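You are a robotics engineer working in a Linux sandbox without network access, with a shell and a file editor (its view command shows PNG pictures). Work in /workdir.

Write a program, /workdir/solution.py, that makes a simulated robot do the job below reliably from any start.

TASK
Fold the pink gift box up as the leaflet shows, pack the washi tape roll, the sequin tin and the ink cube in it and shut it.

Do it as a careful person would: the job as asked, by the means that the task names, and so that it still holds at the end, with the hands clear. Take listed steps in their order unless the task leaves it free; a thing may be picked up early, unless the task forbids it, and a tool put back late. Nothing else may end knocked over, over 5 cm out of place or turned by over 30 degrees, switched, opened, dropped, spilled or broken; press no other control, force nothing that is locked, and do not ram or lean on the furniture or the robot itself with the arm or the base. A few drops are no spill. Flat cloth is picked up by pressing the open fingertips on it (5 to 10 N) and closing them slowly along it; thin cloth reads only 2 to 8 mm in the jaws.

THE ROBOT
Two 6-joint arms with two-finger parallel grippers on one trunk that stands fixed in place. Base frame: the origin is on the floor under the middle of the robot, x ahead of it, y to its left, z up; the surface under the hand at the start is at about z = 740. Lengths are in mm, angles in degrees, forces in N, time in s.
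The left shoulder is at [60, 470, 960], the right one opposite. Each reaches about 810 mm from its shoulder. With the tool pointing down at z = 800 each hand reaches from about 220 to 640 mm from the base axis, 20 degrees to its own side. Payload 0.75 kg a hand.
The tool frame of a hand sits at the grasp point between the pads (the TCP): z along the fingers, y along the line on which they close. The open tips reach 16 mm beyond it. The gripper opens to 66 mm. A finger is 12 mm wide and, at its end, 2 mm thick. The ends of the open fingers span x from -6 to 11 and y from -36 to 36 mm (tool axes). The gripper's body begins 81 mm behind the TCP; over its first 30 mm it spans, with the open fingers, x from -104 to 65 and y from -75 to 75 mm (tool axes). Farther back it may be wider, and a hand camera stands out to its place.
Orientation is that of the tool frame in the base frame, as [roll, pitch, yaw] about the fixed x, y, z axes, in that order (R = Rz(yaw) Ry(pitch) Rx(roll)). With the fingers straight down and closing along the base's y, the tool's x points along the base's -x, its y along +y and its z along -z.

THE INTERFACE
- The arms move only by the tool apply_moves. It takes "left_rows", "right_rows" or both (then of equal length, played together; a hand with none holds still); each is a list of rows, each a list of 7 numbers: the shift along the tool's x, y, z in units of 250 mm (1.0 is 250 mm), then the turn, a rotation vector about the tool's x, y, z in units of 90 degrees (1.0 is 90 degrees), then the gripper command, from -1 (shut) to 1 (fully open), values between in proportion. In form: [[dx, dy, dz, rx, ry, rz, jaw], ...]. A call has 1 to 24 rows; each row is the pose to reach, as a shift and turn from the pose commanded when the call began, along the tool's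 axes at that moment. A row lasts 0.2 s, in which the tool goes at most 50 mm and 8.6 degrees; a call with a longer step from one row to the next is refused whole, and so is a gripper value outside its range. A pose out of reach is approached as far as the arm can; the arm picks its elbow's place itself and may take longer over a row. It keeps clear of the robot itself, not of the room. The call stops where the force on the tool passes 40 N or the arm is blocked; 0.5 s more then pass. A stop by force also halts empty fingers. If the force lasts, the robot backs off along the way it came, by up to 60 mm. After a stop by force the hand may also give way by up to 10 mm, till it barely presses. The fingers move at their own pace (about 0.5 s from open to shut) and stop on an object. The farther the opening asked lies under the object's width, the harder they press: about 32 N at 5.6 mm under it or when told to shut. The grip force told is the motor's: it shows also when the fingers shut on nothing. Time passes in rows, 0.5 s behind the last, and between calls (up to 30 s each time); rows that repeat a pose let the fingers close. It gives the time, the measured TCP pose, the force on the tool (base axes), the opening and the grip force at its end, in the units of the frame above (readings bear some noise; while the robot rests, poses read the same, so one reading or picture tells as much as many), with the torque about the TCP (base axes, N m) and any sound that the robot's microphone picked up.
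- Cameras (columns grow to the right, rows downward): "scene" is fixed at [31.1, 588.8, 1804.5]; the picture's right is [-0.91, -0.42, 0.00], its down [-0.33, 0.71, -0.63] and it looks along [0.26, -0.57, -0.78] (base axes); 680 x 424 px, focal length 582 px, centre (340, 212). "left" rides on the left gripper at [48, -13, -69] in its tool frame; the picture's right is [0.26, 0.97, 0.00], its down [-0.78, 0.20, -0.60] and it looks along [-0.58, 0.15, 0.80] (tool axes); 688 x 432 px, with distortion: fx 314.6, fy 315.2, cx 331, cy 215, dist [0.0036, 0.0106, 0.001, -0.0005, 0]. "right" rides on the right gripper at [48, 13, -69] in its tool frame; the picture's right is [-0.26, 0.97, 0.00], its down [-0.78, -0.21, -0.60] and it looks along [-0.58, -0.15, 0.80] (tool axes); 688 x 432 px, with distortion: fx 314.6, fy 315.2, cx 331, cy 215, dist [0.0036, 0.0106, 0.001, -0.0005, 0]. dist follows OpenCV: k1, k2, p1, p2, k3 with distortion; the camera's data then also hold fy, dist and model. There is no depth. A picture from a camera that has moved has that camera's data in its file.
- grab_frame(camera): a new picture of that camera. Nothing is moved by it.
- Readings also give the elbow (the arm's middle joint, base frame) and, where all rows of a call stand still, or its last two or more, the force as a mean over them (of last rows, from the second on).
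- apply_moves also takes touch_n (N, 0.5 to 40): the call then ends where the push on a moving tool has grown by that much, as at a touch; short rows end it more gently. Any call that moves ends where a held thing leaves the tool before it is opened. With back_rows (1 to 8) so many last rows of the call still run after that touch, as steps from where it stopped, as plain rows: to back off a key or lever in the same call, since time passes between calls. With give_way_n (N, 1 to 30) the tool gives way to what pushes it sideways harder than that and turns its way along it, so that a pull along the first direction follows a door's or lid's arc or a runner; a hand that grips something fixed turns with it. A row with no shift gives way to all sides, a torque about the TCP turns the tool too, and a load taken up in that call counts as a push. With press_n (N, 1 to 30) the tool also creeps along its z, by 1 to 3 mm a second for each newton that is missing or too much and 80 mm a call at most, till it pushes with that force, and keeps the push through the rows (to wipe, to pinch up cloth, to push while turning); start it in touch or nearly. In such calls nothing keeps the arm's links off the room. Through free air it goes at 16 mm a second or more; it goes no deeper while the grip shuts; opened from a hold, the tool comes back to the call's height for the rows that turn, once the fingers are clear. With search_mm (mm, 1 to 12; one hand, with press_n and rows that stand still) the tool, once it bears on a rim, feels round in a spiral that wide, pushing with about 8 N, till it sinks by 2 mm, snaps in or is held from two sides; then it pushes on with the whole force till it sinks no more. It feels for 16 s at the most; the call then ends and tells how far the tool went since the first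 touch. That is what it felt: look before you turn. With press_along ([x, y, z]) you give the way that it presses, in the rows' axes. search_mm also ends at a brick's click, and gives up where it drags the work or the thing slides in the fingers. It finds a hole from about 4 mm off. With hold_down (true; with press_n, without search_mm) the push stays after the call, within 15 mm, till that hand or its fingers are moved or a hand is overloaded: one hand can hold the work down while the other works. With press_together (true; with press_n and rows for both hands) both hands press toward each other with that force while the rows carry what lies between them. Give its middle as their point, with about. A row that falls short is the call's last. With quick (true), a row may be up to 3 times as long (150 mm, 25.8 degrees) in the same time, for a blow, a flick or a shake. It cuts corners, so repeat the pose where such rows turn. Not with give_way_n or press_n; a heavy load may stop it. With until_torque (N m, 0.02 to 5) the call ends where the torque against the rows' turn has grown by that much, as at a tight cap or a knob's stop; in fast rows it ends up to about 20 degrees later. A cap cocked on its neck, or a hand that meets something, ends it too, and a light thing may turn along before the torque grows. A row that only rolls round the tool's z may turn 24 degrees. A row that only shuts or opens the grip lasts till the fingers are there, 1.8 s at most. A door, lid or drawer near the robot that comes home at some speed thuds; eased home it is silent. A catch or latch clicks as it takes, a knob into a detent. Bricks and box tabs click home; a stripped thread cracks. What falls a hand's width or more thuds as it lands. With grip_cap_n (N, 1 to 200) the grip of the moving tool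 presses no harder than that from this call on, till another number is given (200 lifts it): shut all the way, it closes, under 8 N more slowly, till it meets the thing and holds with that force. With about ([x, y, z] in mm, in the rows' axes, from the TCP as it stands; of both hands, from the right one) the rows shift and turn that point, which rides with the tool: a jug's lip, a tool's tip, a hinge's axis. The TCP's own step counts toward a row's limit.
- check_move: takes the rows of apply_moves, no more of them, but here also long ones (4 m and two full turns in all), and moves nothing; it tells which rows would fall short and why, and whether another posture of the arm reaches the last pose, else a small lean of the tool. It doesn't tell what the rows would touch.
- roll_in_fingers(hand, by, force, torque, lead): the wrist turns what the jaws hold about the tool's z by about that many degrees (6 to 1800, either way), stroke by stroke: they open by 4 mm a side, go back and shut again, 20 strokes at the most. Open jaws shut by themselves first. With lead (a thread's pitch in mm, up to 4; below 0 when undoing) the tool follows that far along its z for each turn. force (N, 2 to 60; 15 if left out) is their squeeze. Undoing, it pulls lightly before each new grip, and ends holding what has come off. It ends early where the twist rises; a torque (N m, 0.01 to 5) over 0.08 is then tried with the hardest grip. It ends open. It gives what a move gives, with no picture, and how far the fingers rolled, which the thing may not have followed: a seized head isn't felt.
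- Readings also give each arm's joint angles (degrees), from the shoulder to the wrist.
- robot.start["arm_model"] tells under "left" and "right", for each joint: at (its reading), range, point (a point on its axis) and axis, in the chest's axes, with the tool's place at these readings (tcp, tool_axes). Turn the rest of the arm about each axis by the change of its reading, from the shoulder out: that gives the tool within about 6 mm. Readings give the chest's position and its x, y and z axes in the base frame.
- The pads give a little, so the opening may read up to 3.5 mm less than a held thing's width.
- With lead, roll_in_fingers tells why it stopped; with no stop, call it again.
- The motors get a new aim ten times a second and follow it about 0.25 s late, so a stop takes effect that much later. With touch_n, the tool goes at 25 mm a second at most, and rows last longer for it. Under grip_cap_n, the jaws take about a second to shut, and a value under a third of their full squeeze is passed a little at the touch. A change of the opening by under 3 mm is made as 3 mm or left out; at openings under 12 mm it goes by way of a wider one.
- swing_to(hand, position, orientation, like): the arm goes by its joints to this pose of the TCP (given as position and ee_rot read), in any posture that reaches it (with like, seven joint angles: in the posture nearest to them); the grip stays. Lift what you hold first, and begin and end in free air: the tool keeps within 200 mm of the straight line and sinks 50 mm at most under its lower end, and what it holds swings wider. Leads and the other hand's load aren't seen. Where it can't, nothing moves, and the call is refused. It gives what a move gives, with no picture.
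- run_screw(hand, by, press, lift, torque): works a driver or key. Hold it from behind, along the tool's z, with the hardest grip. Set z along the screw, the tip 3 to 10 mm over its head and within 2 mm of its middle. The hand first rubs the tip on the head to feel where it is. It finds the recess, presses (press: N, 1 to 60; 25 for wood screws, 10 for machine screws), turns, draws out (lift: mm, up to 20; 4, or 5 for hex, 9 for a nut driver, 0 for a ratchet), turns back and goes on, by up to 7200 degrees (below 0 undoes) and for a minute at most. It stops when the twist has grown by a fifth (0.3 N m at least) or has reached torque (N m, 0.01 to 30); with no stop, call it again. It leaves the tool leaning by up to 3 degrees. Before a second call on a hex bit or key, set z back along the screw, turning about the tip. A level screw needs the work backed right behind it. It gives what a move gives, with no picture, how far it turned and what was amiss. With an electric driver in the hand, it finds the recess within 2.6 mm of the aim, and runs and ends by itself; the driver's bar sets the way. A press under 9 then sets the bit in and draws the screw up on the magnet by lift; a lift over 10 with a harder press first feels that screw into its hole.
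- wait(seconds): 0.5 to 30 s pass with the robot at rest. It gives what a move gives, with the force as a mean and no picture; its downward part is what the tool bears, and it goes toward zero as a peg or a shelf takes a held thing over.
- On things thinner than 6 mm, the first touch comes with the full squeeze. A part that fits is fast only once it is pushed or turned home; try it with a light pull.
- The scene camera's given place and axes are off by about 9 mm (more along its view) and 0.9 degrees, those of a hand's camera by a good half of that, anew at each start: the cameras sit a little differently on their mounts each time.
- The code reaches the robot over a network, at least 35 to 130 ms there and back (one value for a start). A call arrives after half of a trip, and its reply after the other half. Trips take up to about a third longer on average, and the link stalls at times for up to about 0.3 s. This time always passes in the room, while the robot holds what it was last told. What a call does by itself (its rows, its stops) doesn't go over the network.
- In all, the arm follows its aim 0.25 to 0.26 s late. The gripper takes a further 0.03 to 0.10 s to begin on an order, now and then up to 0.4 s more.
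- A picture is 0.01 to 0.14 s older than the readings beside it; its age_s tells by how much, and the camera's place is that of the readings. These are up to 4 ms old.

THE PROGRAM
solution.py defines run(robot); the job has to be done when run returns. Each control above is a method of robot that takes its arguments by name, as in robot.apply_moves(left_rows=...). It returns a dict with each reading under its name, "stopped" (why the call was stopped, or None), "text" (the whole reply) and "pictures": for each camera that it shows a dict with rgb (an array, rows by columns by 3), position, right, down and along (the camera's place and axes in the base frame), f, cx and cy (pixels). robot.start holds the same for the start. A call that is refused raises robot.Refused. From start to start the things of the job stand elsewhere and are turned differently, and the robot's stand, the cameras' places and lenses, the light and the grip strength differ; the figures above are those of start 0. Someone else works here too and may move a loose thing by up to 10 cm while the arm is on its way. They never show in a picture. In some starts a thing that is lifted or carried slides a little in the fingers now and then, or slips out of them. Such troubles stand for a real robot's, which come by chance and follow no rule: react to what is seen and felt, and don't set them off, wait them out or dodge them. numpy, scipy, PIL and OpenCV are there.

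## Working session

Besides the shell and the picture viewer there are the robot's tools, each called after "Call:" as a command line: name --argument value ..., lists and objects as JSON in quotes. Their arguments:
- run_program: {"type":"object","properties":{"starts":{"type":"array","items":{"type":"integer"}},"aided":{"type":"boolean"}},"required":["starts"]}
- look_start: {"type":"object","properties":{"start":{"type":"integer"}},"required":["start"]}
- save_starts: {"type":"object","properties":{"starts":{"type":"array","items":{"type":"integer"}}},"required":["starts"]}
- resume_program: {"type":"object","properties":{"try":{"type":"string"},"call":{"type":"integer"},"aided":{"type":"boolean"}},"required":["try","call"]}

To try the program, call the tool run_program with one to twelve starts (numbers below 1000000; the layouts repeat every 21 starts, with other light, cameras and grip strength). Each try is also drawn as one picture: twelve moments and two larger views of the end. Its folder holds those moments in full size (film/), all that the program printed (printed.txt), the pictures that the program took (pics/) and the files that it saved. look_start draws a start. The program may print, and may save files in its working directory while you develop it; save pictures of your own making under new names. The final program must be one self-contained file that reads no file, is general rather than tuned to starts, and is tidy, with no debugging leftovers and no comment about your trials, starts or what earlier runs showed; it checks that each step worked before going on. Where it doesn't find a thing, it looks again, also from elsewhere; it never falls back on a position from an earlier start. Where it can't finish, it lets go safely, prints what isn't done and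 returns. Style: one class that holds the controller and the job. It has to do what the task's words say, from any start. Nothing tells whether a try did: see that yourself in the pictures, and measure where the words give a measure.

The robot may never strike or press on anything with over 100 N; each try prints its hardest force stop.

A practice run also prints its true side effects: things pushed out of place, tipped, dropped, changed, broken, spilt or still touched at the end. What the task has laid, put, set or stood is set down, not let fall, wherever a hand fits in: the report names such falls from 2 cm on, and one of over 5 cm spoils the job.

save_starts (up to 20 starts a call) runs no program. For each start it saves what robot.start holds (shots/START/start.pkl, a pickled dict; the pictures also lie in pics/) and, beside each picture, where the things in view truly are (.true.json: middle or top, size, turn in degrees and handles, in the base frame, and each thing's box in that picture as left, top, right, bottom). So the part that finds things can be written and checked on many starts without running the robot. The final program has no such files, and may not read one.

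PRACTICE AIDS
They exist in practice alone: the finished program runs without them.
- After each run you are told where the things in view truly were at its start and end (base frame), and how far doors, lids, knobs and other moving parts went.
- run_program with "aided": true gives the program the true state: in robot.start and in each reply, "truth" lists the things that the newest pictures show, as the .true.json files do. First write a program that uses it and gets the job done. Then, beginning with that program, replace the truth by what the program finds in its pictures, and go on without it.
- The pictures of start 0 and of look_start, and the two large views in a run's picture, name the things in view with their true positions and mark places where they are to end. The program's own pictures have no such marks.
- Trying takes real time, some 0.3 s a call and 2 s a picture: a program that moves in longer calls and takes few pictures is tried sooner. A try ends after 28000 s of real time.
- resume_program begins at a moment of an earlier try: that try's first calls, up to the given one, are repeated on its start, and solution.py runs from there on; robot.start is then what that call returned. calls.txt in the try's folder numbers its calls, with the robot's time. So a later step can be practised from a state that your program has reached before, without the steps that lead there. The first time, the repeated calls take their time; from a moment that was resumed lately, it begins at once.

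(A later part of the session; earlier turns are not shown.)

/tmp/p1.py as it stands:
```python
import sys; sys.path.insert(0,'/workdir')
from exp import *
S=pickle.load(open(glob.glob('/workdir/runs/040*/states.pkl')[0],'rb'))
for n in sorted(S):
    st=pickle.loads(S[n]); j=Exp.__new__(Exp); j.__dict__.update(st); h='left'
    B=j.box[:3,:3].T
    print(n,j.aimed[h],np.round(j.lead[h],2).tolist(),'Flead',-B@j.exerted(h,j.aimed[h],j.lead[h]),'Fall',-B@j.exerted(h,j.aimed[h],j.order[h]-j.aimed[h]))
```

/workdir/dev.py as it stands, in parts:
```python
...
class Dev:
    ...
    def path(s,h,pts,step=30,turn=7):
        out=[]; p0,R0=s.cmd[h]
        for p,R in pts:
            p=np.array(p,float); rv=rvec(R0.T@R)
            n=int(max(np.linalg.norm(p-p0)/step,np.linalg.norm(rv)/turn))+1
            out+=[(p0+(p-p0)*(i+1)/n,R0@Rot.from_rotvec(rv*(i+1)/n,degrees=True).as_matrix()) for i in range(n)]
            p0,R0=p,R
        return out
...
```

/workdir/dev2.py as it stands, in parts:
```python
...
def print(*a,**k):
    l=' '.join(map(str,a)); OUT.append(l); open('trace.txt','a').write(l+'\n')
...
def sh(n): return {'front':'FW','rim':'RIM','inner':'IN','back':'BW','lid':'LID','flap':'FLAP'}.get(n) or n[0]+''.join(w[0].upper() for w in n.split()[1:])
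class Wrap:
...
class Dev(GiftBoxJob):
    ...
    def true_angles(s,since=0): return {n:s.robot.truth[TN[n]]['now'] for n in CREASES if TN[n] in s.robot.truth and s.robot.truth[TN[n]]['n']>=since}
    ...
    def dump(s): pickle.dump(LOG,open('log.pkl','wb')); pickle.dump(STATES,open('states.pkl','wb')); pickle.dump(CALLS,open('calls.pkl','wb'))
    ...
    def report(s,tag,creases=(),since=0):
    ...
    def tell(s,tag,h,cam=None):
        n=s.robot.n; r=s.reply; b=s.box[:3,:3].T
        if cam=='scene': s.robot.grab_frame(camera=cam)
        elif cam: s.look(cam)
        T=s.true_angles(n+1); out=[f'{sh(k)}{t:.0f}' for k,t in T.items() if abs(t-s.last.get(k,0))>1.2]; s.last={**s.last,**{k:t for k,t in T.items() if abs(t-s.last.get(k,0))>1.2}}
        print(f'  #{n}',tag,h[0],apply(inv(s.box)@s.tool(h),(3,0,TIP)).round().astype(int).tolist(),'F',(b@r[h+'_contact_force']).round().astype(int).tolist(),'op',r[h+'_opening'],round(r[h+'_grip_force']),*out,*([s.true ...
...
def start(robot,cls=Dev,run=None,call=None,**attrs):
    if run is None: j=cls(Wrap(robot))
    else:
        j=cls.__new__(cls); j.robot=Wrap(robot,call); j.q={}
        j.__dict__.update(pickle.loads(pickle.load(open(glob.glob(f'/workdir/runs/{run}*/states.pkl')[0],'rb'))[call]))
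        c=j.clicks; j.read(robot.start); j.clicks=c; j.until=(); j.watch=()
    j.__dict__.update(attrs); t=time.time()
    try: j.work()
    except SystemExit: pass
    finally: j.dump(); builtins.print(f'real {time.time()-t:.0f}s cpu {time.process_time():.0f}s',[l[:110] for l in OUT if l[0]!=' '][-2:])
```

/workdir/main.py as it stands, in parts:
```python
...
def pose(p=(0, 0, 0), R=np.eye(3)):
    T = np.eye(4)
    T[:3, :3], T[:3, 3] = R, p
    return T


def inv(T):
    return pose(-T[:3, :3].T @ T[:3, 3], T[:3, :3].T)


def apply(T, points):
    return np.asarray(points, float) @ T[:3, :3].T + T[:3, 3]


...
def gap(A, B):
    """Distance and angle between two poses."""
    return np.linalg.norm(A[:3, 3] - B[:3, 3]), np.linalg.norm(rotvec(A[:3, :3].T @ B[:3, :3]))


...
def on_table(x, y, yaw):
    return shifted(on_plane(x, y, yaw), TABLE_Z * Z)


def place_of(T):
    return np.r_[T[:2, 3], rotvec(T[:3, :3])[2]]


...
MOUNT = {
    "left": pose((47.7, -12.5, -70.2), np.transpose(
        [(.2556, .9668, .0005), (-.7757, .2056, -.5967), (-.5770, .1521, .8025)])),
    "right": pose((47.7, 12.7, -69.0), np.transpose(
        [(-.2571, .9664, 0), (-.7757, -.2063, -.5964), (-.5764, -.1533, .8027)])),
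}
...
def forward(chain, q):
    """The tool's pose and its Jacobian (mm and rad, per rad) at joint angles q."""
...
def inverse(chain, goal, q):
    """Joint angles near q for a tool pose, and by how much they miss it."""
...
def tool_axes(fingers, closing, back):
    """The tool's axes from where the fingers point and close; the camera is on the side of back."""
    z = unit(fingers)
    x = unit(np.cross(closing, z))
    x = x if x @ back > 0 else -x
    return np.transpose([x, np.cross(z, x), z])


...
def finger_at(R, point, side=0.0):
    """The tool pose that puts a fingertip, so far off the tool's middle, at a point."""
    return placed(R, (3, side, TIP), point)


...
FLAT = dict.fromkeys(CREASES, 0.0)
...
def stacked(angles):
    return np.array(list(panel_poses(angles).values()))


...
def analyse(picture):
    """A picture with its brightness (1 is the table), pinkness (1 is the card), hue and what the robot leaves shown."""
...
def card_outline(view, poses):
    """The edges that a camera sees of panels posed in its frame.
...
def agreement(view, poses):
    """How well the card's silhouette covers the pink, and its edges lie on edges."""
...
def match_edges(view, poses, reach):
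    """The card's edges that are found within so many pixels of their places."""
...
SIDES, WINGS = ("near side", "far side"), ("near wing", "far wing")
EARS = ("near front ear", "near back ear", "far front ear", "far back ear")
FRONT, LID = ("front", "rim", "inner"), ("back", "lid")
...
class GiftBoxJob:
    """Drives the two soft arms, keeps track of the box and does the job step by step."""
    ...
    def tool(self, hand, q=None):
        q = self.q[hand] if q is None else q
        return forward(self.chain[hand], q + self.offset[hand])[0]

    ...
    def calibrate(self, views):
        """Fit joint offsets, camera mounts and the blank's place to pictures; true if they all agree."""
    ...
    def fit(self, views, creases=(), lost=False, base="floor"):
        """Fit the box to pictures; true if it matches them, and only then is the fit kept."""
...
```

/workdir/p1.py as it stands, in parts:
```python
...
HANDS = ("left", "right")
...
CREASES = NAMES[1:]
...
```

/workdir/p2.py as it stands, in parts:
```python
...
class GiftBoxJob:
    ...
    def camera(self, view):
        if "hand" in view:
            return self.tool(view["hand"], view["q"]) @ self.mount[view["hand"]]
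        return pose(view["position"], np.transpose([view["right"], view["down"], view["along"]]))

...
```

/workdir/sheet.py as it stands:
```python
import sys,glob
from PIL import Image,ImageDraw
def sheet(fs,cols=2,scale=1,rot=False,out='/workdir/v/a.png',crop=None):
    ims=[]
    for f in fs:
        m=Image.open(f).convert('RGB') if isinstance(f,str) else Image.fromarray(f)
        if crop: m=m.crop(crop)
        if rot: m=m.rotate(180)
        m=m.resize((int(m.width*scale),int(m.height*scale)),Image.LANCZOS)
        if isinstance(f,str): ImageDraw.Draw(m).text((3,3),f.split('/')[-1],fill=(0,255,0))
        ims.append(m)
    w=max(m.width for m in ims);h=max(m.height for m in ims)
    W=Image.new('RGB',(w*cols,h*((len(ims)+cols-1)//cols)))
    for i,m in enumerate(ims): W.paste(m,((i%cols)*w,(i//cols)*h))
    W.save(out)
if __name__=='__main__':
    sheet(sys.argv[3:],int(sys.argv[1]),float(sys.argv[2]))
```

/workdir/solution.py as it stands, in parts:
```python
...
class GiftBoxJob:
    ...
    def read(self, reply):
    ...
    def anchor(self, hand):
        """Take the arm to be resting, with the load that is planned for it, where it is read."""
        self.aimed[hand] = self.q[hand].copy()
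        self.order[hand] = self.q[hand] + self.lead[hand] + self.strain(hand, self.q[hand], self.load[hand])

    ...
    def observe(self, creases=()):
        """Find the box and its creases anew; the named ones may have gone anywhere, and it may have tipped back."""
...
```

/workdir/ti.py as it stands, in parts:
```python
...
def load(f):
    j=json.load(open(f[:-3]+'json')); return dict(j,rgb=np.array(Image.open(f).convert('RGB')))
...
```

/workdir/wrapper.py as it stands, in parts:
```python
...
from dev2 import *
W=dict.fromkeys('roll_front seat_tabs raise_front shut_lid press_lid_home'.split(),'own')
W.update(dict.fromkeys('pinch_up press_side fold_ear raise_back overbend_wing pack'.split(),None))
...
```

View /workdir/v/a.png

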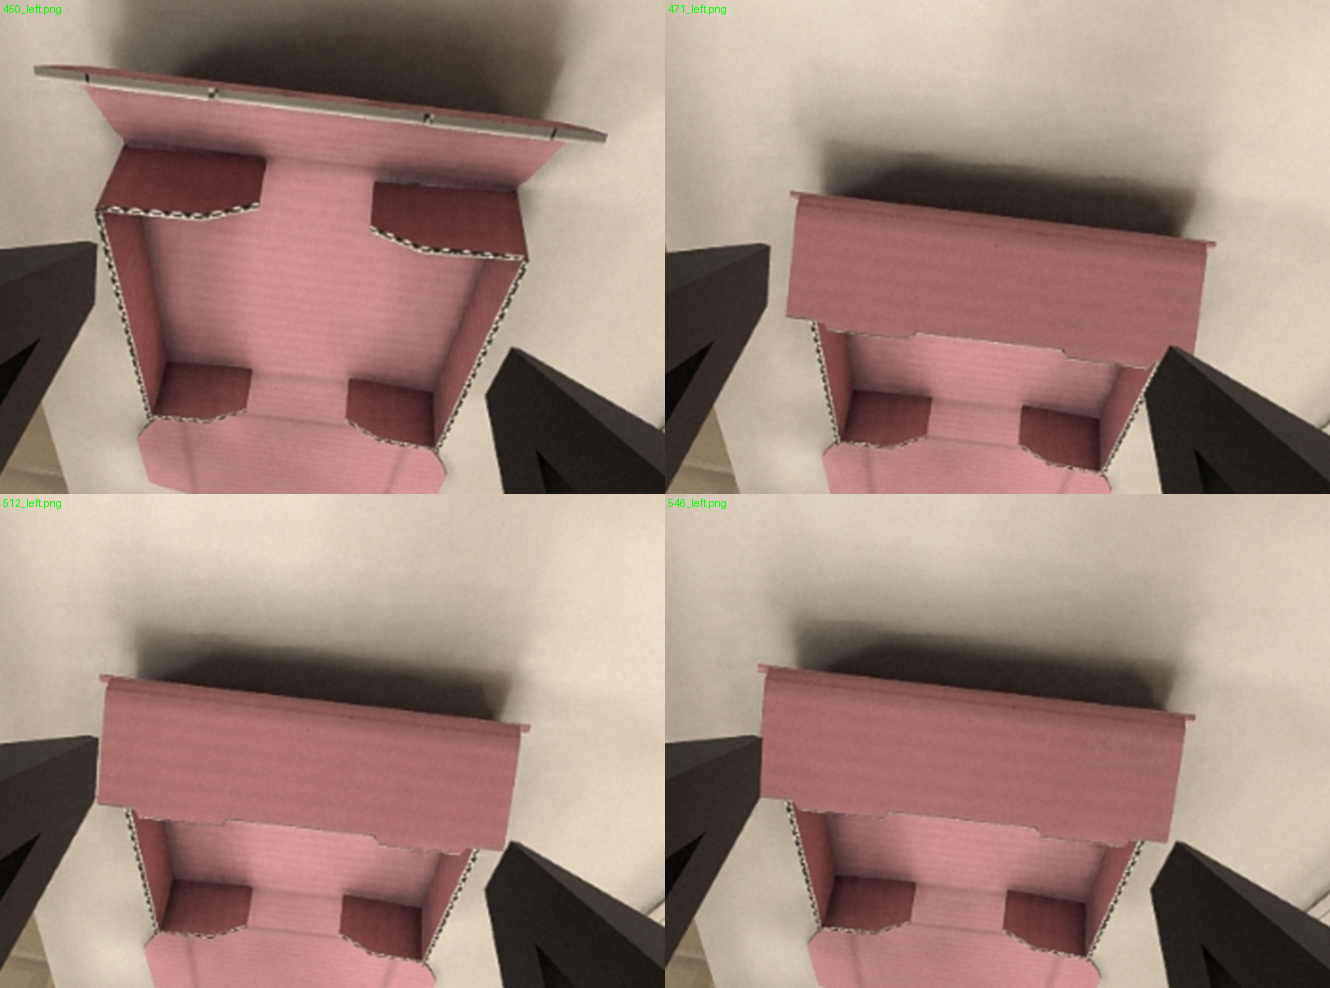

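```bash
cd /workdir && cat > rolltest.py <<'E'
import sys; sys.path.insert(0,'/workdir')
from dev2 import *
import dev2
class Re(Dev):
    def work(s):
        for h in HANDS:
            s.lead[h]=np.zeros(6); s.load[h]=np.zeros(6); s.jaw[h]=66; s.anchor(h)
        s.last={}
        s.observe(CREASES); s.report('start',CREASES)
        dev2.print('   true',{sh(k):v for k,v in s.true_angles().items()})
        Dev.work(s)
    def back_off(s):
        for h in HANDS: s.tell('stop',h,h)
        dev2.print('   true',{sh(k):v for k,v in s.true_angles().items()})
        Dev.back_off(s)
def run(robot):
    j=Re.__new__(Re); j.robot=Wrap(robot,398); j.q={}
    j.__dict__.update(pickle.loads(pickle.load(open('/workdir/runs/104_start195/states.pkl','rb'))[401]))
    j.read(robot.start); j.clicks=0
    j.__dict__.update(watch=dict.fromkeys('roll_front seat_tabs'.split(),'own'),most=3,limit=1150,until=('slide the box to raise the back wall',))
    j.tries=Counter({k:min(v,1) for k,v in j.tries.items()})
    t=time.time()
    try: j.work()
    except SystemExit: pass
    finally: j.dump(); builtins.print(f'real {time.time()-t:.0f}s')
E
cp rolltest.py solution.py; sed -n '/^PANELS/,/^}/p' p1.py
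```

```text
PANELS = box_panels()
NAMES = list(PANELS)
CREASES = NAMES[1:]
FLAT = dict.fromkeys(CREASES, 0.0)
BOUNDS = np.array([half_planes(panel[3]) for panel in PANELS.values()])
CORNERS = [np.c_[panel[3], np.full(len(panel[3]), CARD / 2)] for panel in PANELS.values()]


def beyond(name, points):
    """How far points of the flat blank lie outside a panel."""
    bounds = BOUNDS[NAMES.index(name)]
    return (points[..., :2] @ bounds[:, :2].T + bounds[:, 2]).max(-1)


def panel_poses(angles):
    """For each panel, the map from the flat blank into the folded box frame."""
    poses = {"floor": np.eye(4)}
    for name in CREASES:
        parent, point, axis, _ = PANELS[name]
        poses[name] = poses[parent] @ turn_about(np.r_[point, CARD / 2], axis, angles[name])
    return poses


def stacked(angles):
    return np.array(list(panel_poses(angles).values()))


def card_distance(poses, points):
    """How far points in the box frame are from the card."""
    nearest = np.full(len(points), np.inf)
    for name, T in poses.items():
        local = apply(inv(T), points)
        over = np.abs(local[:, 2] - CARD / 2) - CARD / 2
        nearest = np.minimum(nearest, np.hypot(np.maximum(beyond(name, local), 0), np.maximum(over, 0)))
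    return nearest


def sprung_back(top):
    """The angle at which a crease rests after it was held at an angle."""
    return 0.655 * (top - 11)


def outline_points(step=4.0):
    """Points on the panels' rims: their panel, place, direction, and whether on a crease."""
    samples = []
    for index, (name, corners) in enumerate(zip(NAMES, CORNERS)):
        parent = PANELS[name][0]
        kin = [n for n, panel in PANELS.items() if panel[0] == name or n == parent]
        for a, b in zip(corners, np.roll(corners, -1, 0)):
            along = unit(b - a)
            for u in np.arange(2.5, np.linalg.norm(b - a) - 2, step):
                joined = [n for n in kin if beyond(n, a + along * u + np.cross(along, Z)) <= 0]
                if parent not in joined:
                    samples.append((index, a + along * u, along, bool(joined)))
    return [np.array(column) for column in zip(*samples)]


OUTLINE = outline_points()

# ---------------------------------------------------------------- pictures


def project(lens, local):
    depth = np.maximum(local[..., 2], 1e-3)
    x, y = np.clip(local[..., 0] / depth, -4, 4), np.clip(local[..., 1] / depth, -4, 4)
    k1, k2, p1, p2, _ = lens.get("dist", np.zeros(5))
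    r = x * x + y * y
    grow = 1 + k1 * r + k2 * r * r
    u = x * grow + 2 * p1 * x * y + p2 * (r + 2 * x * x)
    v = y * grow + 2 * p2 * x * y + p1 * (r + 2 * y * y)
    return np.stack([lens["f"] * u + lens["cx"], lens.get("fy", lens["f"]) * v + lens["cy"]], -1)


def sample(image, pixels):
    return map_coordinates(image, [pixels[..., 1], pixels[..., 0]], order=1, cval=np.nan)


def analyse(picture):
    """A picture with its brightness (1 is the table), pinkness (1 is the card), hue and what the robot leaves shown."""
    rgb = cv2.GaussianBlur(picture["rgb"].astype(np.float32), (0, 0), 0.7)
    logs = np.log(rgb + 12)
    light = rgb.max(2) / np.percentile(rgb.mean(2), 92)
    magenta = logs @ (1, -2, 1)
    pink = (magenta - min(np.percentile(magenta[light > 0.6], 15), 0.05)) / 0.4
    plain = (light > 0.6) & (np.abs(pink) < 0.25) & (np.ptp(logs, axis=2) < 0.7)
    white = np.median(rgb[plain], 0) if plain.sum() > 500 else np.full(3, rgb.max())
    tint = rgb / white @ (1, -2, 1)
    tint /= np.median(tint[pink > 0.7]) if (pink > 0.7).sum() > 500 else 0.4
    dark = np.uint8((light < 0.42) & (pink < 0.85) & (logs[..., 1] - logs[..., 0] < 0.3))
    shown = 1.0 - cv2.dilate(cv2.morphologyEx(dark, cv2.MORPH_OPEN, np.ones((6, 6))), np.ones((5, 5)))
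    votes = np.float32(np.clip(4 * pink - 2, -1, 1) * shown)
    warm, green = np.moveaxis(np.log(rgb / white + 0.06) @ [[1, -0.5], [0, 1], [-1, -0.5]], 2, 0)
    return dict(picture, light=light, shown=shown, votes=votes,
                hue=np.degrees(np.arctan2(green, warm)) % 360, saturation=np.hypot(green, warm) * (rgb.min(2) < 225),
                layers=np.float32(np.dstack([tint, logs.mean(2), pink, shown])),
                coarse=cv2.resize(votes, None, fx=0.5, fy=0.5, interpolation=cv2.INTER_AREA))


def softened(errors, scale):
    """Errors reshaped so that least squares on them ignores outliers."""
    return np.sign(errors) * np.sqrt(np.log1p((errors / scale) ** 2))


def peaks(strength, offsets, preferred):
    """Along each row: the offset of the most preferred peak, and its strength."""
    k = np.clip(preferred.argmax(1), 1, len(offsets) - 2)
    a, b, c = (strength[np.arange(len(k)), k + i] for i in (-1, 0, 1))
    return offsets[k] + 0.25 * np.clip((a - c) / np.minimum(a - 2 * b + c, -1e-9), -2, 2), b


def image_normals(lens, local, along, outward):
    pixels = project(lens, local)
    normals = unit(project(lens, local + 0.2 * along) - pixels) @ [[0, -1], [1, 0]]
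    side = ((project(lens, local + 0.2 * outward) - pixels) * normals).sum(1)
    return pixels, normals * np.where(side < 0, -1, 1)[:, None]


def each(poses, points):
    """Each point moved by its own pose."""
    return np.einsum("nij,nj->ni", poses[:, :3, :3], points) + poses[:, :3, 3]


def card_depths(poses, rays):
    """How far along each ray from the camera each panel lies; inf where the ray misses it."""
    back = poses[:, :3, :3].transpose(0, 2, 1)
    eye, rays = -back @ poses[:, :3, 3:], back @ rays.T
    u = (CARD / 2 - eye[:, 2]) / np.where(np.abs(rays[:, 2]) < 1e-6, 1e-6, rays[:, 2])
    outside = BOUNDS[..., :2] @ (eye[:, :2] + u[:, None] * rays[:, :2]) + BOUNDS[..., 2:]
    return np.where((u > 0) & (outside.max(1) <= 0), u, np.inf)


def card_outline(view, poses):
    """The edges that a camera sees of panels posed in its frame.

    Gives their panel, flat point, pixel and outward normal, and whether card lies beyond them.
    """
    panel, points, along, crease = OUTLINE
    R = poses[panel, :3, :3]
    rays, tangent, up = each(poses[panel], points), np.einsum("nij,nj->ni", R, along), R[:, :, 2]
    out, side = np.cross(tangent, up), unit(np.cross(tangent, rays))
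    side *= np.where((side * out).sum(1) < 0, -1, 1)[:, None]
    facing, cut_shows = -(unit(rays) * up).sum(1), -(unit(rays) * out).sum(1) > 0.35
    offset = np.where(crease[:, None], side, up * np.sign(facing)[:, None] * CARD / 2)
    depths = card_depths(poses, rays + 2.5 * side)
    depths[panel, np.arange(len(panel))] = np.inf
    covered = np.isfinite(depths.min(0)) & (crease | ~cut_shows)
    keep = ((depths.min(0) > 1.02) & (card_depths(poses, rays - side).min(0) > 0.98) & (rays[:, 2] > 25)
            & np.where(crease, ~covered, np.abs(facing) > 0.08))
    pixels, normals = image_normals(view, (rays + offset)[keep], tangent[keep], side[keep])
    return panel[keep], (points + np.einsum("nji,nj->ni", R, offset))[keep], pixels, normals, covered[keep]


def edge_profiles(view, pixels, normals, covered, offsets):
    """How much each point, moved along its normal, looks like the card's edge, and whether it is shown."""
    def layers(step):
        at = np.float32(pixels[:, None] + normals[:, None] * (offsets[:, None] + step))
        return np.moveaxis(cv2.remap(view["layers"], at, None, cv2.INTER_LINEAR), 2, 0)

    if not len(pixels):
        return np.zeros((2, 0, len(offsets)))
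    inner, outer = layers(-1.5), layers(1.5)
    tint, grey, pink, _ = inner - outer
    strength = np.where(covered[:, None], np.hypot(grey / 0.25, pink / 0.35) * (outer[2] > 0.4),
                        np.minimum(tint / 0.55, 1.6 * pink + 0.3))
    shown = inner[3] * outer[3]
    return np.maximum(strength, 0) * (inner[2] > 0.4) * shown, shown


def agreement(view, poses):
    """How well the card's silhouette covers the pink, and its edges lie on edges."""
    mask = np.zeros(view["coarse"].shape, np.uint8)
    for T, corners in zip(poses, CORNERS):
        local = apply(T, corners)
        if local[:, 2].min() > 25:
            cv2.fillPoly(mask, [np.int32((project(view, local) - 0.5) * 8)], 1, shift=4)
    strength, shown = edge_profiles(view, *card_outline(view, poses)[2:], np.array([-1.0, 1.0]))
    return (0.16 * cv2.mean(view["coarse"], mask)[0] * cv2.countNonZero(mask)
            + ((np.minimum(strength, 1).max(1) - 0.35) * shown.min(1)).sum())


Matches = namedtuple("Matches", "panel flat pixels normals sought")


def match_edges(view, poses, reach):
    """The card's edges that are found within so many pixels of their places."""
    panel, flat, pixels, normals, covered = card_outline(view, poses)
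    offsets = np.arange(-reach - 0.5, reach + 0.6, 0.5)
    strength, shown = edge_profiles(view, pixels, normals, covered, offsets)
    offset, strength = peaks(strength, offsets, np.tanh(strength) * (1 - 0.3 * (offsets / reach) ** 2))
    sought = shown[:, len(offsets) // 2] > 0.9
    good = sought & (strength > 0.5)
    return Matches(panel[good], flat[good], (pixels + normals * offset[:, None])[good], normals[good],
                   sought.sum())


def misses(view, poses, found):
    return ((project(view, each(poses[found.panel], found.flat)) - found.pixels) * found.normals).sum(1)


def find_blank(views, cameras):
    """Rough place (x, y, yaw) of the flat blank in pictures, and how well it matches."""
    cell, half, votes = 4.0, 85, 0.0
    xs, ys = np.arange(150, 750, cell), np.arange(-480, 400, cell)
    grid = np.stack(np.broadcast_arrays(xs[:, None], ys[None], TABLE_Z + CARD), -1)
    for view, camera in zip(views, cameras):
        local = apply(inv(camera), grid)
        votes = votes + np.nan_to_num(sample(view["votes"], project(view, local))) * (local[..., 2] > 25)
    votes, best = np.float32(np.clip(votes, -1, 1)), (None, -np.inf)
    for yaw in np.arange(-60, 60.1, 1.5):
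        shape = np.zeros((2 * half + 1, 2 * half + 1), np.float32)
        for corners in CORNERS:
            cv2.fillPoly(shape, [np.int32(((corners @ rot(Z, yaw).T)[:, 1::-1] / cell + half) * 16)], 1.0, shift=4)
        kernel = 2 * shape - cv2.dilate(shape, np.ones((13, 13)))
        score = cv2.filter2D(votes, -1, kernel, borderType=cv2.BORDER_CONSTANT) / np.abs(kernel).sum()
        i, j = np.unravel_index(score.argmax(), score.shape)
        if score[i, j] > best[1]:
            best = (np.array([xs[i], ys[j], yaw]), score[i, j])
    return best


def lock_on(view, camera):
    """Match the flat blank in one picture whose camera is known only roughly."""
    start, change = inv(on_table(*find_blank([view], [camera])[0])) @ camera, np.zeros(6)
    flat = stacked(FLAT)
    for reach in (20, 12, 8, 4):
        found = match_edges(view, inv(nudged(start, change)) @ flat, reach)
        change = least_squares(lambda c: np.r_[
            softened(misses(view, inv(nudged(start, c)) @ flat, found), reach / 5),
            c / [5, 5, 5, 1.5, 1.5, 1.5]], change, max_nfev=10).x
    return found


def fit_mount(hand, views):
    """The camera's shift on a hand, from the open fingers' outline, and that outline's errors for any mount."""
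    lens, light = views[0], np.minimum(np.max([view["light"] for view in views], 0), 0.7)
    points, along, outward = finger_outline(np.median([view["opening"] for view in views]))
    shift = np.zeros(3)

    def errors(mount):
        return ((project(lens, apply(inv(mount), points)) - pixels) * normals).sum(1)[rise > 0.12]

    for reach in (40, 25, 12, 6, 3):
        T = inv(shifted(MOUNT[hand], shift))
        pixels, normals = image_normals(lens, apply(T, points), along @ T[:3, :3].T, outward @ T[:3, :3].T)
        offsets = np.arange(-reach - 1.5, reach + 1.6, 0.5)
        profile = sample(light, pixels[:, None] + normals[:, None] * offsets[:, None])
        rise, offsets = np.nan_to_num(profile[:, 6:] - profile[:, :-6]), offsets[3:-3]
        offset, rise = peaks(rise, offsets, rise * (1 - 0.25 * (offsets / reach) ** 2))
        pixels = pixels + normals * offset[:, None]
        shift = least_squares(lambda s: np.r_[softened(errors(shifted(MOUNT[hand], s)), reach / 4), s / 10], shift).x
    return shift, errors


def fit_box(views, cameras, place, angles, free, lost, base):
    """Fit the box's place and its creases to pictures; the free creases may stand anywhere in their ranges.

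    A lost box is sought all round its last place; base is the panel that lies on the table. Gives the
    box's pose, the angles, and the share of the edges in view that were found.
    """
    first = np.r_[place, [angles[name] for name in CREASES]]
    spread = np.r_[30, 30, 10, [12 if name in free else 2.5 for name in CREASES]]

    def standing(x):
        folded = stacked(dict(zip(CREASES, x[3:])))
        return on_table(*x[:3]) @ inv(folded[NAMES.index(base)]) @ folded

    def poses(x):
        folded = standing(x)
        return [inv(camera) @ folded for camera in cameras]

    def score(x):
        return sum(map(agreement, views, poses(x))) - 2 * np.log1p(((x - first) / spread) ** 2).sum()

    def climb(x):
        best, moves = score(x), np.vstack([np.eye(3, len(x)), -np.eye(3, len(x))])
        moves[:, 2] *= 0.4
        for step in (20, 8, 3):
            for _ in range(8):
                scores = [score(x + step * move) for move in moves]
                if max(scores) <= best:
                    break
                x, best = x + step * moves[np.argmax(scores)], max(scores)
        return x

    def scan(x):
        for name, (low, high) in free.items():
            values = np.r_[x[3 + CREASES.index(name)], np.arange(low, high, 3)]
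            tries = np.tile(x, (len(values), 1))
            tries[:, 3 + CREASES.index(name)] = values
            x = max(tries, key=score)
        return x

    def refine(x, reaches):
        centre = x.copy()

        def errors(x):
            seen = np.concatenate(list(map(misses, views, poses(x), found)))
            return np.r_[softened(seen, reach / 4) / 2, (x - centre) / spread]

        for reach in reaches:
            found = [match_edges(view, seen, reach) for view, seen in zip(views, poses(x))]
            x = least_squares(errors, x, max_nfev=6).x
        return x, sum(len(f.panel) for f in found) / (sum(f.sought for f in found) + 10)

    shifts = product(range(-120, 121, 30), range(-120, 121, 30), (-24, 0, 24)) if lost else [(0, 0, 0)]
    x = max((first + np.r_[shift, np.zeros(len(CREASES))] for shift in shifts), key=score)
    x, _ = refine(scan(climb(x)), (12, 6, 3))
    x, share = refine(scan(x), (6, 3, 2))
    return standing(x)[0], dict(zip(CREASES, x[3:])), share


# ---------------------------------------------------------------- the things to pack

# Its width, its shape, its spot on the box's floor, its range of hues and its usual saturation.
Thing = namedtuple("Thing", "width square hollow spot hues saturation")
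THINGS = {
    "washi tape roll": Thing(49, False, True, (-24, -24), (90, 190), 0.5),
    "sequin tin": Thing(42, False, False, (34, 14), (11, 55), 1.0),
    "ink cube": Thing(35, True, False, (-32, 32), (195, 278), 0.55),
}
```

Call:
resume_program --try "103_start195" --call 398 --aided true

```text
start 195: the program ran to its end; ended at 954 s after 64 calls; force stops 1, the hardest at 40 N; side effects: gift box front is still touched; gift box inner is still touched; picture: runs/105_start195/film.png
truly, at the start (base frame, mm): pink gift box middle [429.0, 17.0, 741.0], turned 173.0 degrees; washi tape roll middle [342.0, -314.0, 750.0], turned -99.0 degrees; pink gift box inside top [429.0, 15.0, 743.0], turned 173.0 degrees; sequin tin middle [467.0, -339.0, 750.0], turned -68.0 degrees; ink cube middle [536.0, -327.0, 750.0], turned -99.0 degrees; price board middle [409.0, -487.0, 777.0], turned -90.0 degrees; header sign middle [489.0, -487.0, 779.0], turned -90.0 degrees; stand post middle [574.0, -452.0, 835.0], turned -90.0 degrees; ball nut middle [329.0, -455.0, 752.0], turned -90.0 degrees; stand post middle [574.0, -522.0, 835.0], turned -90.0 degrees; parts holder middle [492.0, -487.0, 752.0], turned -90.0 degrees; ball nut middle [329.0, -519.0, 752.0], turned -90.0 degrees; pink gift box lid flap middle [394.0, -248.0, 741.0], turned to 0.0 degrees (shut 90.0, open 0.0); pink gift box right back ear middle [314.0, -62.0, 741.0], turned to 0.0 degrees (shut 90.0, open 0.0); pink gift box right side middle [326.0, 30.0, 741.0], turned to 0.0 degrees (shut 90.0, open 0.0); charm peg middle [393.0, -646.0, 758.0], turned -90.0 degrees
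truly, at the end (base frame, mm): pink gift box middle [418.0, 62.0, 742.0], turned -179.0 degrees; washi tape roll middle [342.0, -314.0, 750.0], turned -99.0 degrees; pink gift box inside top [418.0, 60.0, 743.0], turned -179.0 degrees; sequin tin middle [467.0, -339.0, 750.0], turned -68.0 degrees; ink cube middle [536.0, -327.0, 750.0], turned -99.0 degrees; pink gift box inner wall middle [417.0, 127.0, 765.0], turned to 97.0 degrees (shut 90.0, open 0.0); pink gift box front wall middle [417.0, 133.0, 764.0], turned to 89.5 degrees (shut 90.0, open 0.0); pink gift box wall top middle [417.0, 130.0, 787.0], turned to 83.5 degrees (shut 90.0, open 0.0); pink gift box right front ear middle [364.0, 129.0, 763.0], turned to 89.6 degrees (shut 90.0, open 0.0); pink gift box left front ear middle [469.0, 131.0, 764.0], turned to 89.6 degrees (shut 90.0, open 0.0); pink gift box right side middle [337.0, 60.0, 764.0], turned to 91.2 degrees (shut 90.0, open 0.0); pink gift box left side middle [499.0, 63.0, 764.0], turned to 90.7 degrees (shut 90.0, open 0.0); pink gift box right back ear middle [363.0, -7.0, 764.0], turned to 90.5 degrees (shut 90.0, open 0.0); pink gift box left back ear middle [475.0, -4.0, 764.0], turned to 93.6 degrees (shut 90.0, open 0.0); pink gift box back wall middle [419.0, -33.0, 742.0], turned to -0.5 degrees (shut 90.0, open 0.0); pink gift box lid middle [421.0, -122.0, 742.0], turned to -0.0 degrees (shut 90.0, open 0.0)
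truly, parts that move: pink gift box lid flap turns from 90 (shut) to 0 (open) degrees: 0 at the start, 0 to 0.4 on the way, 0.4 at the end; pink gift box right back ear turns from 90 (shut) to 0 (open) degrees: 0 at the start, -70.9 to 162.7 on the way, 90.5 at the end; pink gift box right side turns from 90 (shut) to 0 (open) degrees: 0 at the start, 0 to 158.3 on the way, 91.2 at the end; pink gift box right lid wing turns from 90 (shut) to 0 (open) degrees: 0 at the start, 0 to 0.6 on the way, 0.5 at the end; pink gift box lid turns from 90 (shut) to 0 (open) degrees: 0 at the start, -0.2 to 0.9 on the way, -0 at the end; pink gift box left lid wing turns from 90 (shut) to 0 (open) degrees: 0 at the start, 0 to 0.5 on the way, 0.4 at the end; pink gift box back wall turns from 90 (shut) to 0 (open) degrees: -0 at the start, -0.5 to 1.2 on the way, -0.5 at the end; pink gift box right front ear turns from 90 (shut) to 0 (open) degrees: -0 at the start, -66.9 to 162.8 on the way, 89.6 at the end
real 198s
```

```bash
cd /workdir && cp main_103.py solution.py; cut -c1-220 runs/105_start195/trace.txt; grep -n "def box_panels" -A32 p1.py
```

```text
#402 t863 start: [401  49   6]  FW37(37) RIM19(4) IN9(25) BW0(0) LID-0(-0) FLAP1 fS91 fFE94(93) fBE94(94) fW-0(0) nS92(92) nFE91(89) nBE92(90) nW0(0)
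   true {'FW': 37.0, 'RIM': 4.2, 'IN': 24.8, 'BW': 0.0, 'LID': -0.0, 'fFE': 93.0, 'fBE': 93.7, 'fW': 0.4, 'nS': 91.6, 'nFE': 89.2, 'nBE': 90.5, 'nW': 0.5}
  #412 roll_front:1359 l [-1, 85, 49] F [-2, 4, 1] op 39.8 0 FW90 RIM6 fS91 [405.  49.   6.] 0
  #414 roll_front:1359 l [0, 79, 45] F [-5, 7, 10] op 42.9 0 FW91 RIM29 IN44 fFE98 nFE98 [405.  49.   6.] 0
  #416 roll_front:1359 l [0, 77, 40] F [-2, 4, 8] op 46.3 1 RIM68 IN43 fFE100 nFE100 [405.  49.   6.] 0
  #418 roll_front:1359 l [-1, 74, 34] F [-3, 3, 5] op 50.4 0 RIM90 IN40 fFE94 nFE91 [405.  49.   6.] 0
  #420 roll_front:1359 l [-3, 64, 25] F [-2, 3, 3] op 40.8 1 FW88 RIM95 IN44 fFE90 nFE90 [405.  49.   6.] 0
  #422 roll_front:1359 l [-2, 62, 22] F [1, -3, 5] op 30.9 1 RIM98 IN49 [405.  49.   6.] 0
  #424 roll_front:1359 l [-3, 62, 19] F [0, -2, 6] op 22.6 2 IN58 [405.  49.   6.] 0
  #426 seat_tabs:1377 l [-1, 61, 14] F [-4, 4, 8] op 31.7 0 IN54 [405.  49.   6.] 0
  #431 seat_tabs:1379 l [-1, 64, 13] F [5, -9, 0] op 19.0 18 RIM85 IN79 [404.  50.   7.] 0
  #433 seat_tabs:1384 l [-3, 69, 14] F [1, -8, 3] op 9.6 14
  #433 seat_tabs:1384 r [-2, -34, 3] F [0, 6, 21] op 0.0 26 FW90 RIM70 IN110 [402.  50.   7.] 0
  #435 seat_tabs:1391 l [-3, 70, 12] F [6, -12, 21] op 8.6 19 RIM82 IN98 [402.  50.   7.] 0 heard: click, click
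  #437 seat_tabs:1392 l [-3, 69, 12] F [-6, 6, 12] op 8.6 20
  #437 seat_tabs:1392 r [-2, -34, 3] F [-1, 0, 23] op 0.0 26 [402.  50.   7.] 0
  #439 seat_tabs:1393 l [0, 69, 52] F [1, -1, -4] op 24.2 0 IN96 [402.  50.   7.] 0
  #441 seat_tabs:1398 l [1, 67, 90] F [0, -1, -4] op 24.2 0 [402.  50.   7.] 0
#447 t930 roll the front wall over (from 402): [398  48   6]  FW88(89) RIM98(83) IN90(96)
#462 t954 slide the box to raise the back wall (from 447): [414  61   0]  RIM90(84) IN90(97) BW0(-0) LID-0(-0)
241:def box_panels():
242-    """name: (parent, point on the crease, crease axis, flat outline)."""
243-    panels = {
244-        "floor": (None, None, None, both_halves([(81.5, -71.5), (81.5, 71.5)])),
245-        "front": ("floor", (0, 71.5), X, both_halves([(83, 71.5), (83, 116.8)])),
246-        "rim": ("front", (0, 116.8), X, both_halves([(79, 116.8), (79, 123.3)])),
247-        "inner": ("rim", (0, 123.3), X, both_halves(
248-            [(79, 123.3), (76.7, 166.3), (64, 166.3), (62, 168.8), (28, 168.8), (26, 166.3)])),
249-        "back": ("floor", (0, -71.5), -X, both_halves([(81.5, -116.6), (81.5, -71.5)])),
250-        "lid": ("back", (0, -116.6), -X, both_halves([(77.8, -249.8), (77.8, -116.6)])),
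251-        "flap": ("lid", (0, -249.8), -X, both_halves([(60.5, -285.5), (72.5, -249.8)])),
252-    }
253-    for side, s in (("far", 1), ("near", -1)):
254-        for name, parent, point, axis, outline in (
255-            ("side", "floor", (81.5, 0), -s * Y,
256-             [(81.5, -68.2), (126.6, -68.2), (126.6, 68.2), (81.5, 68.2)]),
257-            ("front ear", side + " side", (0, 68.2), X,
258-             [(85.5, 68.2), (124.6, 68.2), (124.6, 106.8), (115.6, 126.8), (85.5, 126.8)]),
259-            ("back ear", side + " side", (0, -68.2), -X,
260-             [(85.5, -120), (114.5, -120), (124.6, -101), (124.6, -68.2), (85.5, -68.2)]),
261-            ("wing", "lid", (77.1, 0), -s * Y,
262-             [(77.1, -243), (114, -228.5), (114, -165), (106.5, -148.5), (98, -136), (86.5, -125.8),
263-              (77.1, -122.5)]),
264-        ):
265-            panels[side + " " + name] = (parent, (s * point[0], point[1]), axis,
266-                                         [(s * x, y) for x, y in outline][::s])
267-    return panels
268-
269-
270-def half_planes(outline):
271-    """The sides of an outline's convex hull, as rows (a, b, c) with a x + b y + c > 0 outside."""
272-    hull = cv2.convexHull(np.float32(outline))[:, 0].astype(float)
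273-    out = unit(np.roll(hull, -1, 0) - hull) @ [[0, -1], [1, 0]]
```

```bash
cd /workdir && cat runs/103_start195/pics/004_left.json; echo; cat runs/103_start195/pics/000_left.json; echo; grep -n "^MOUNT" -B3 -A8 p1.py; grep -n "^STICTION\|^STIFFNESS\|^JOINTS" p1.py; uptime; nproc
```

```text
{"position": [297.5, 105.5, 979.9], "right": [0.5766, 0.8152, -0.0553], "down": [0.5689, -0.352, 0.7434], "along": [0.5864, -0.4601, -0.6666], "f": 314.6, "cx": 331.0, "cy": 215.0, "fy": 315.2, "dist": [0.0036, 0.0106, 0.001, -0.0005, 0], "model": "radial", "age_s": 0.096}
{"position": [240.2, -25.8, 1109.8], "right": [-0.2521, 0.9676, 0.0163], "down": [0.7811, 0.1935, 0.5937], "along": [0.5714, 0.1624, -0.8045], "f": 314.6, "cx": 331.0, "cy": 215.0, "fy": 315.2, "dist": [0.0036, 0.0106, 0.001, -0.0005, 0], "model": "radial", "age_s": 0.095}
107-STIFFNESS = np.array([90, 265, 227, 25, 37, 20.0])  # N m per radian
108-TIP = 16.3
109-FULL_GRIP = {"grip_cap_n": 200}
110:MOUNT = {
111-    "left": pose((47.7, -12.5, -70.2), np.transpose(
112-        [(.2556, .9668, .0005), (-.7757, .2056, -.5967), (-.5770, .1521, .8025)])),
113-    "right": pose((47.7, 12.7, -69.0), np.transpose(
114-        [(-.2571, .9664, 0), (-.7757, -.2063, -.5964), (-.5764, -.1533, .8027)])),
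115-}
116-
117-# A point of a path: the tool's pose (or joint angles to swing to), the force to exert there,
118-# the opening, and the least and most that the motors are to press down.
105:JOINTS = [0, 1, 3, 4, 5, 6]
106:STICTION = np.array([0.13, 0.8, 0.45, 0.2, 0.2, 0.2])  # how far a joint rests short of its order
107:STIFFNESS = np.array([90, 265, 227, 25, 37, 20.0])  # N m per radian
 17:44:47 up 20:54,  0 users,  load average: 0.13, 0.03, 0.01
2
```

```bash
cd /workdir && cat > recal.py <<'E'
"""recompute an unaided run's calibration and box fits from its pictures"""
import sys,json,glob,pickle
from PIL import Image
from main import *
np.set_printoptions(precision=1,suppress=True,linewidth=200)
d='runs/103_start195/pics/'
S=pickle.loads(pickle.load(open('runs/104_start195/states.pkl','rb'))[401])
L=pickle.load(open('runs/104_start195/log.pkl','rb'))
j=GiftBoxJob.__new__(GiftBoxJob); j.__dict__.update(S)
ref=dict(offset=dict(j.offset),mount=dict(j.mount))
given={}
def cam(v): return pose(v['position'],np.transpose([v['right'],v['down'],v['along']]))
for l in L[:10]:
    v=l['view']; given[v['hand']]=inv(forward(j.chain[v['hand']],v['q'])[0])@cam(v)
def load(f):
    v=json.load(open(f[:-4]+'.json')); v['rgb']=np.array(Image.open(f).convert('RGB')); h=f.split('_')[-1][:-4]
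    T=cam(v)@inv(given[h]); u,_,w=np.linalg.svd(T[:3,:3]); T[:3,:3]=u@w
    near=min((l['view'] for l in L if l['view']['hand']==h),key=lambda w:sum(gap(cam(w),cam(v))))
    q,miss=inverse(j.chain[h],T,near['q'])
    return dict(analyse(v),hand=h,q=q,opening=66.1)
F=[f for f in sorted(glob.glob(d+'*.png')) if '000_' not in f]
j.offset={h:np.zeros(6) for h in HANDS}; j.mount=dict(MOUNT); j.angles=dict(FLAT)
print(j.calibrate([load(f) for f in F[:10]]),place_of(j.box))
for h in HANDS:
    print(h,j.offset[h],ref['offset'][h],j.mount[h][:3,3],ref['mount'][h][:3,3])
    T=S['box']@finger_at(tool_axes(-Z,Y,-X),(0,62,25)); q=inverse(j.chain[h],T,S['aimed'][h])[0]
    print('  tip diff',apply(j.tool(h,q),(3,0,16))-apply(forward(j.chain[h],q+ref['offset'][h])[0],(3,0,16)))
j.box=S['box']; j.angles=dict(S['angles'])
for a,b in ((448,450),(469,471),(484,486),(495,497),(510,512),(527,529),(544,546)):
    V=[load(glob.glob(d+f'{n}_*.png')[0]) for n in (a,b)]
    ok=j.fit(V,FRONT if a in(448,469,510,544) else ()); print(a,ok,place_of(j.box),{k:round(j.angles[k]) for k in FRONT+SIDES+EARS[::2]})
    if a==448: pickle.dump(dict(offset=j.offset,mount=j.mount,box=j.box,angles=j.angles),open('cal195.pkl','wb'))
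E
python3 recal.py
```

```text
True [426.1  15.2  -8.3]
left [ 0.4 -0.4  0.5  0.1 -0.9 -1.1] [ 0.6 -0.4  0.5  0.2 -0.9 -1.1] [ 48.2 -11.1 -68.2] [ 48.1 -11.2 -68.1]
  tip diff [ 1.2  0.9 -0.3]
right [-1.5 -0.1 -0.4  3.2  2.9 -0.8] [-1.4 -0.3 -0.1  3.2  2.8 -0.8] [ 41.5  11.5 -62.8] [ 41.9  11.7 -62.8]
  tip diff [ 0.7 -0.  -0. ]
448 True [401.4  48.5   5.7] {'front': 44, 'rim': 15, 'inner': 18, 'near side': 92, 'far side': 91, 'near front ear': 91, 'far front ear': 95}
469 True [412.4  15.2   5.3] {'front': 69, 'rim': 22, 'inner': 26, 'near side': 92, 'far side': 91, 'near front ear': 92, 'far front ear': 95}
484 True [409.4  44.1   6.8] {'front': 64, 'rim': 21, 'inner': 26, 'near side': 91, 'far side': 92, 'near front ear': 93, 'far front ear': 95}
495 True [408.2  39.7   6.9] {'front': 63, 'rim': 22, 'inner': 27, 'near side': 91, 'far side': 92, 'near front ear': 93, 'far front ear': 95}
510 True [411.9   9.6   7. ] {'front': 65, 'rim': 28, 'inner': 27, 'near side': 92, 'far side': 91, 'near front ear': 92, 'far front ear': 95}
527 True [411.9  37.1   7.1] {'front': 63, 'rim': 25, 'inner': 23, 'near side': 92, 'far side': 92, 'near front ear': 92, 'far front ear': 95}
544 True [415.1  10.3   7.1] {'front': 71, 'rim': 28, 'inner': 21, 'near side': 92, 'far side': 92, 'near front ear': 92, 'far front ear': 95}
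```

```bash
cd /workdir && cat > recal2.py <<'E'
exec(open('recal.py').read().split("j.offset={h")[0])
import sheet
j.__dict__.update(pickle.load(open('cal195.pkl','rb')))
V=[load(glob.glob(d+f'{n}_*.png')[0]) for n in (725,727)]
ims=[]
for first in (dict(front=44,rim=15,inner=18),dict(front=40,rim=49,inner=24),dict(front=90,rim=90,inner=90)):
    j.box=on_table(421,39,6); j.angles.update(first)
    ok=j.fit(V,FRONT)
    P=[inv(j.camera(v))@j.box@stacked(j.angles) for v in V]
    print(ok,place_of(j.box),{k:round(j.angles[k]) for k in FRONT},[round(agreement(v,p)) for v,p in zip(V,P)])
    for v,p in zip(V,P):
        im=v['rgb'].copy()
        for x,y in card_outline(v,p)[2]: cv2.circle(im,(int(x),int(y)),1,(0,255,0),-1)
        ims.append(im)
sheet.sheet(ims[:4],2,1.3,crop=(120,0,600,300))
E
python3 recal2.py
```

```text
True [421.3  39.2   6.3] {'front': 42, 'rim': 49, 'inner': 22} [2665, 1618]
True [421.3  39.3   6.3] {'front': 42, 'rim': 49, 'inner': 22} [2665, 1618]
True [421.7  39.6   6.2] {'front': 47, 'rim': 3, 'inner': 66} [2667, 1591]
```

View /workdir/v/a.png

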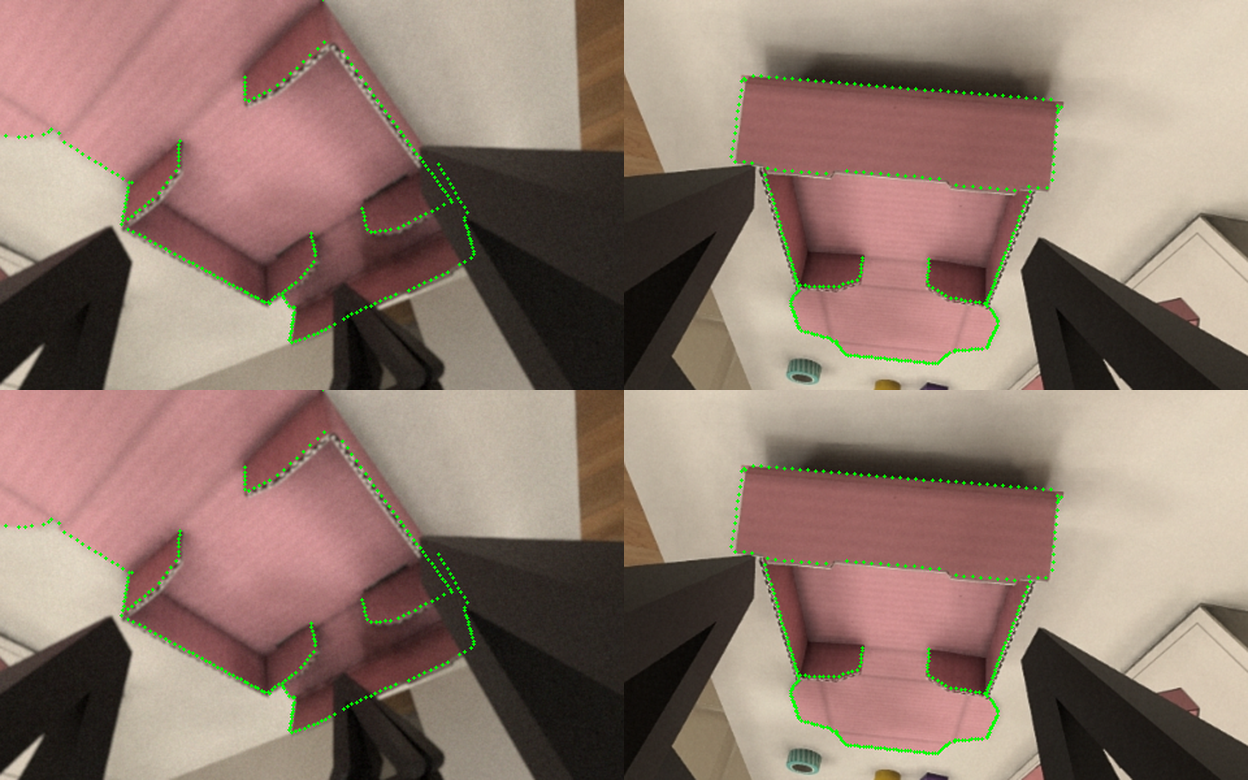

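```bash
cd /workdir && cat > recal2.py <<'E'
exec(open('recal.py').read().split("j.offset={h")[0])
import sheet
ims=[]
for pair,pl in (((448,450),(401,48,6)),((469,471),(401,48,6)),((510,512),(408,40,7)),((544,546),(412,37,7))):
  j.__dict__.update(pickle.load(open('cal195.pkl','rb')))
  V=[load(glob.glob(d+f'{n}_*.png')[0]) for n in pair]
  for first in (dict(front=44,rim=15,inner=18),dict(front=40,rim=49,inner=24),dict(front=48,rim=20,inner=5)):
    j.box=on_table(*pl); j.angles.update(first)
    ok=j.fit(V,FRONT)
    P=[inv(j.camera(v))@j.box@stacked(j.angles) for v in V]
    print(pair,ok,place_of(j.box),{k:round(j.angles[k]) for k in FRONT},[round(agreement(v,p)) for v,p in zip(V,P)],[(len(f.panel),int(f.sought)) for f in [match_edges(v,p,2) for v,p in zip(V,P)]])
    if pair[0]==469:
      for v,p in zip(V,P):
        im=v['rgb'].copy()
        for x,y in card_outline(v,p)[2]: cv2.circle(im,(int(x),int(y)),1,(0,255,0),-1)
        ims.append(im)
sheet.sheet(ims[:4],2,1.3,crop=(120,0,600,300))
E
python3 recal2.py
```

```text
(448, 450) True [401.4  48.7   5.6] {'front': 39, 'rim': 2, 'inner': 23} [2786, 1659] [(208, 225), (309, 321)]
(448, 450) True [401.4  48.7   5.6] {'front': 38, 'rim': 4, 'inner': 21} [2786, 1655] [(207, 225), (311, 334)]
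(448, 450) True [401.4  48.7   5.6] {'front': 39, 'rim': 3, 'inner': 22} [2786, 1655] [(208, 225), (310, 334)]
(469, 471) True [412.4  15.2   5.3] {'front': 68, 'rim': 21, 'inner': 28} [2541, 1223] [(210, 237), (207, 267)]
(469, 471) True [412.8  15.3   5.2] {'front': 54, 'rim': 45, 'inner': 18} [2561, 1248] [(225, 236), (235, 253)]
(469, 471) True [412.7  15.3   5.2] {'front': 74, 'rim': 22, 'inner': 18} [2536, 1210] [(211, 238), (202, 262)]
(510, 512) True [412.3   9.8   6.9] {'front': 91, 'rim': 9, 'inner': 7} [2502, 1196] [(175, 199), (190, 255)]
(510, 512) True [411.9   9.5   7.1] {'front': 54, 'rim': 49, 'inner': 17} [2538, 1297] [(211, 225), (236, 259)]
(510, 512) True [412.5   9.8   6.9] {'front': 93, 'rim': 11, 'inner': 2} [2499, 1191] [(174, 195), (187, 256)]
(544, 546) True [415.7  10.4   7. ] {'front': 85, 'rim': 12, 'inner': 17} [2542, 1240] [(198, 224), (191, 252)]
(544, 546) True [415.1  10.2   7.2] {'front': 54, 'rim': 48, 'inner': 20} [2569, 1333] [(210, 226), (241, 259)]
(544, 546) True [415.7  10.5   7. ] {'front': 94, 'rim': 11, 'inner': 2} [2528, 1220] [(169, 195), (187, 260)]
```

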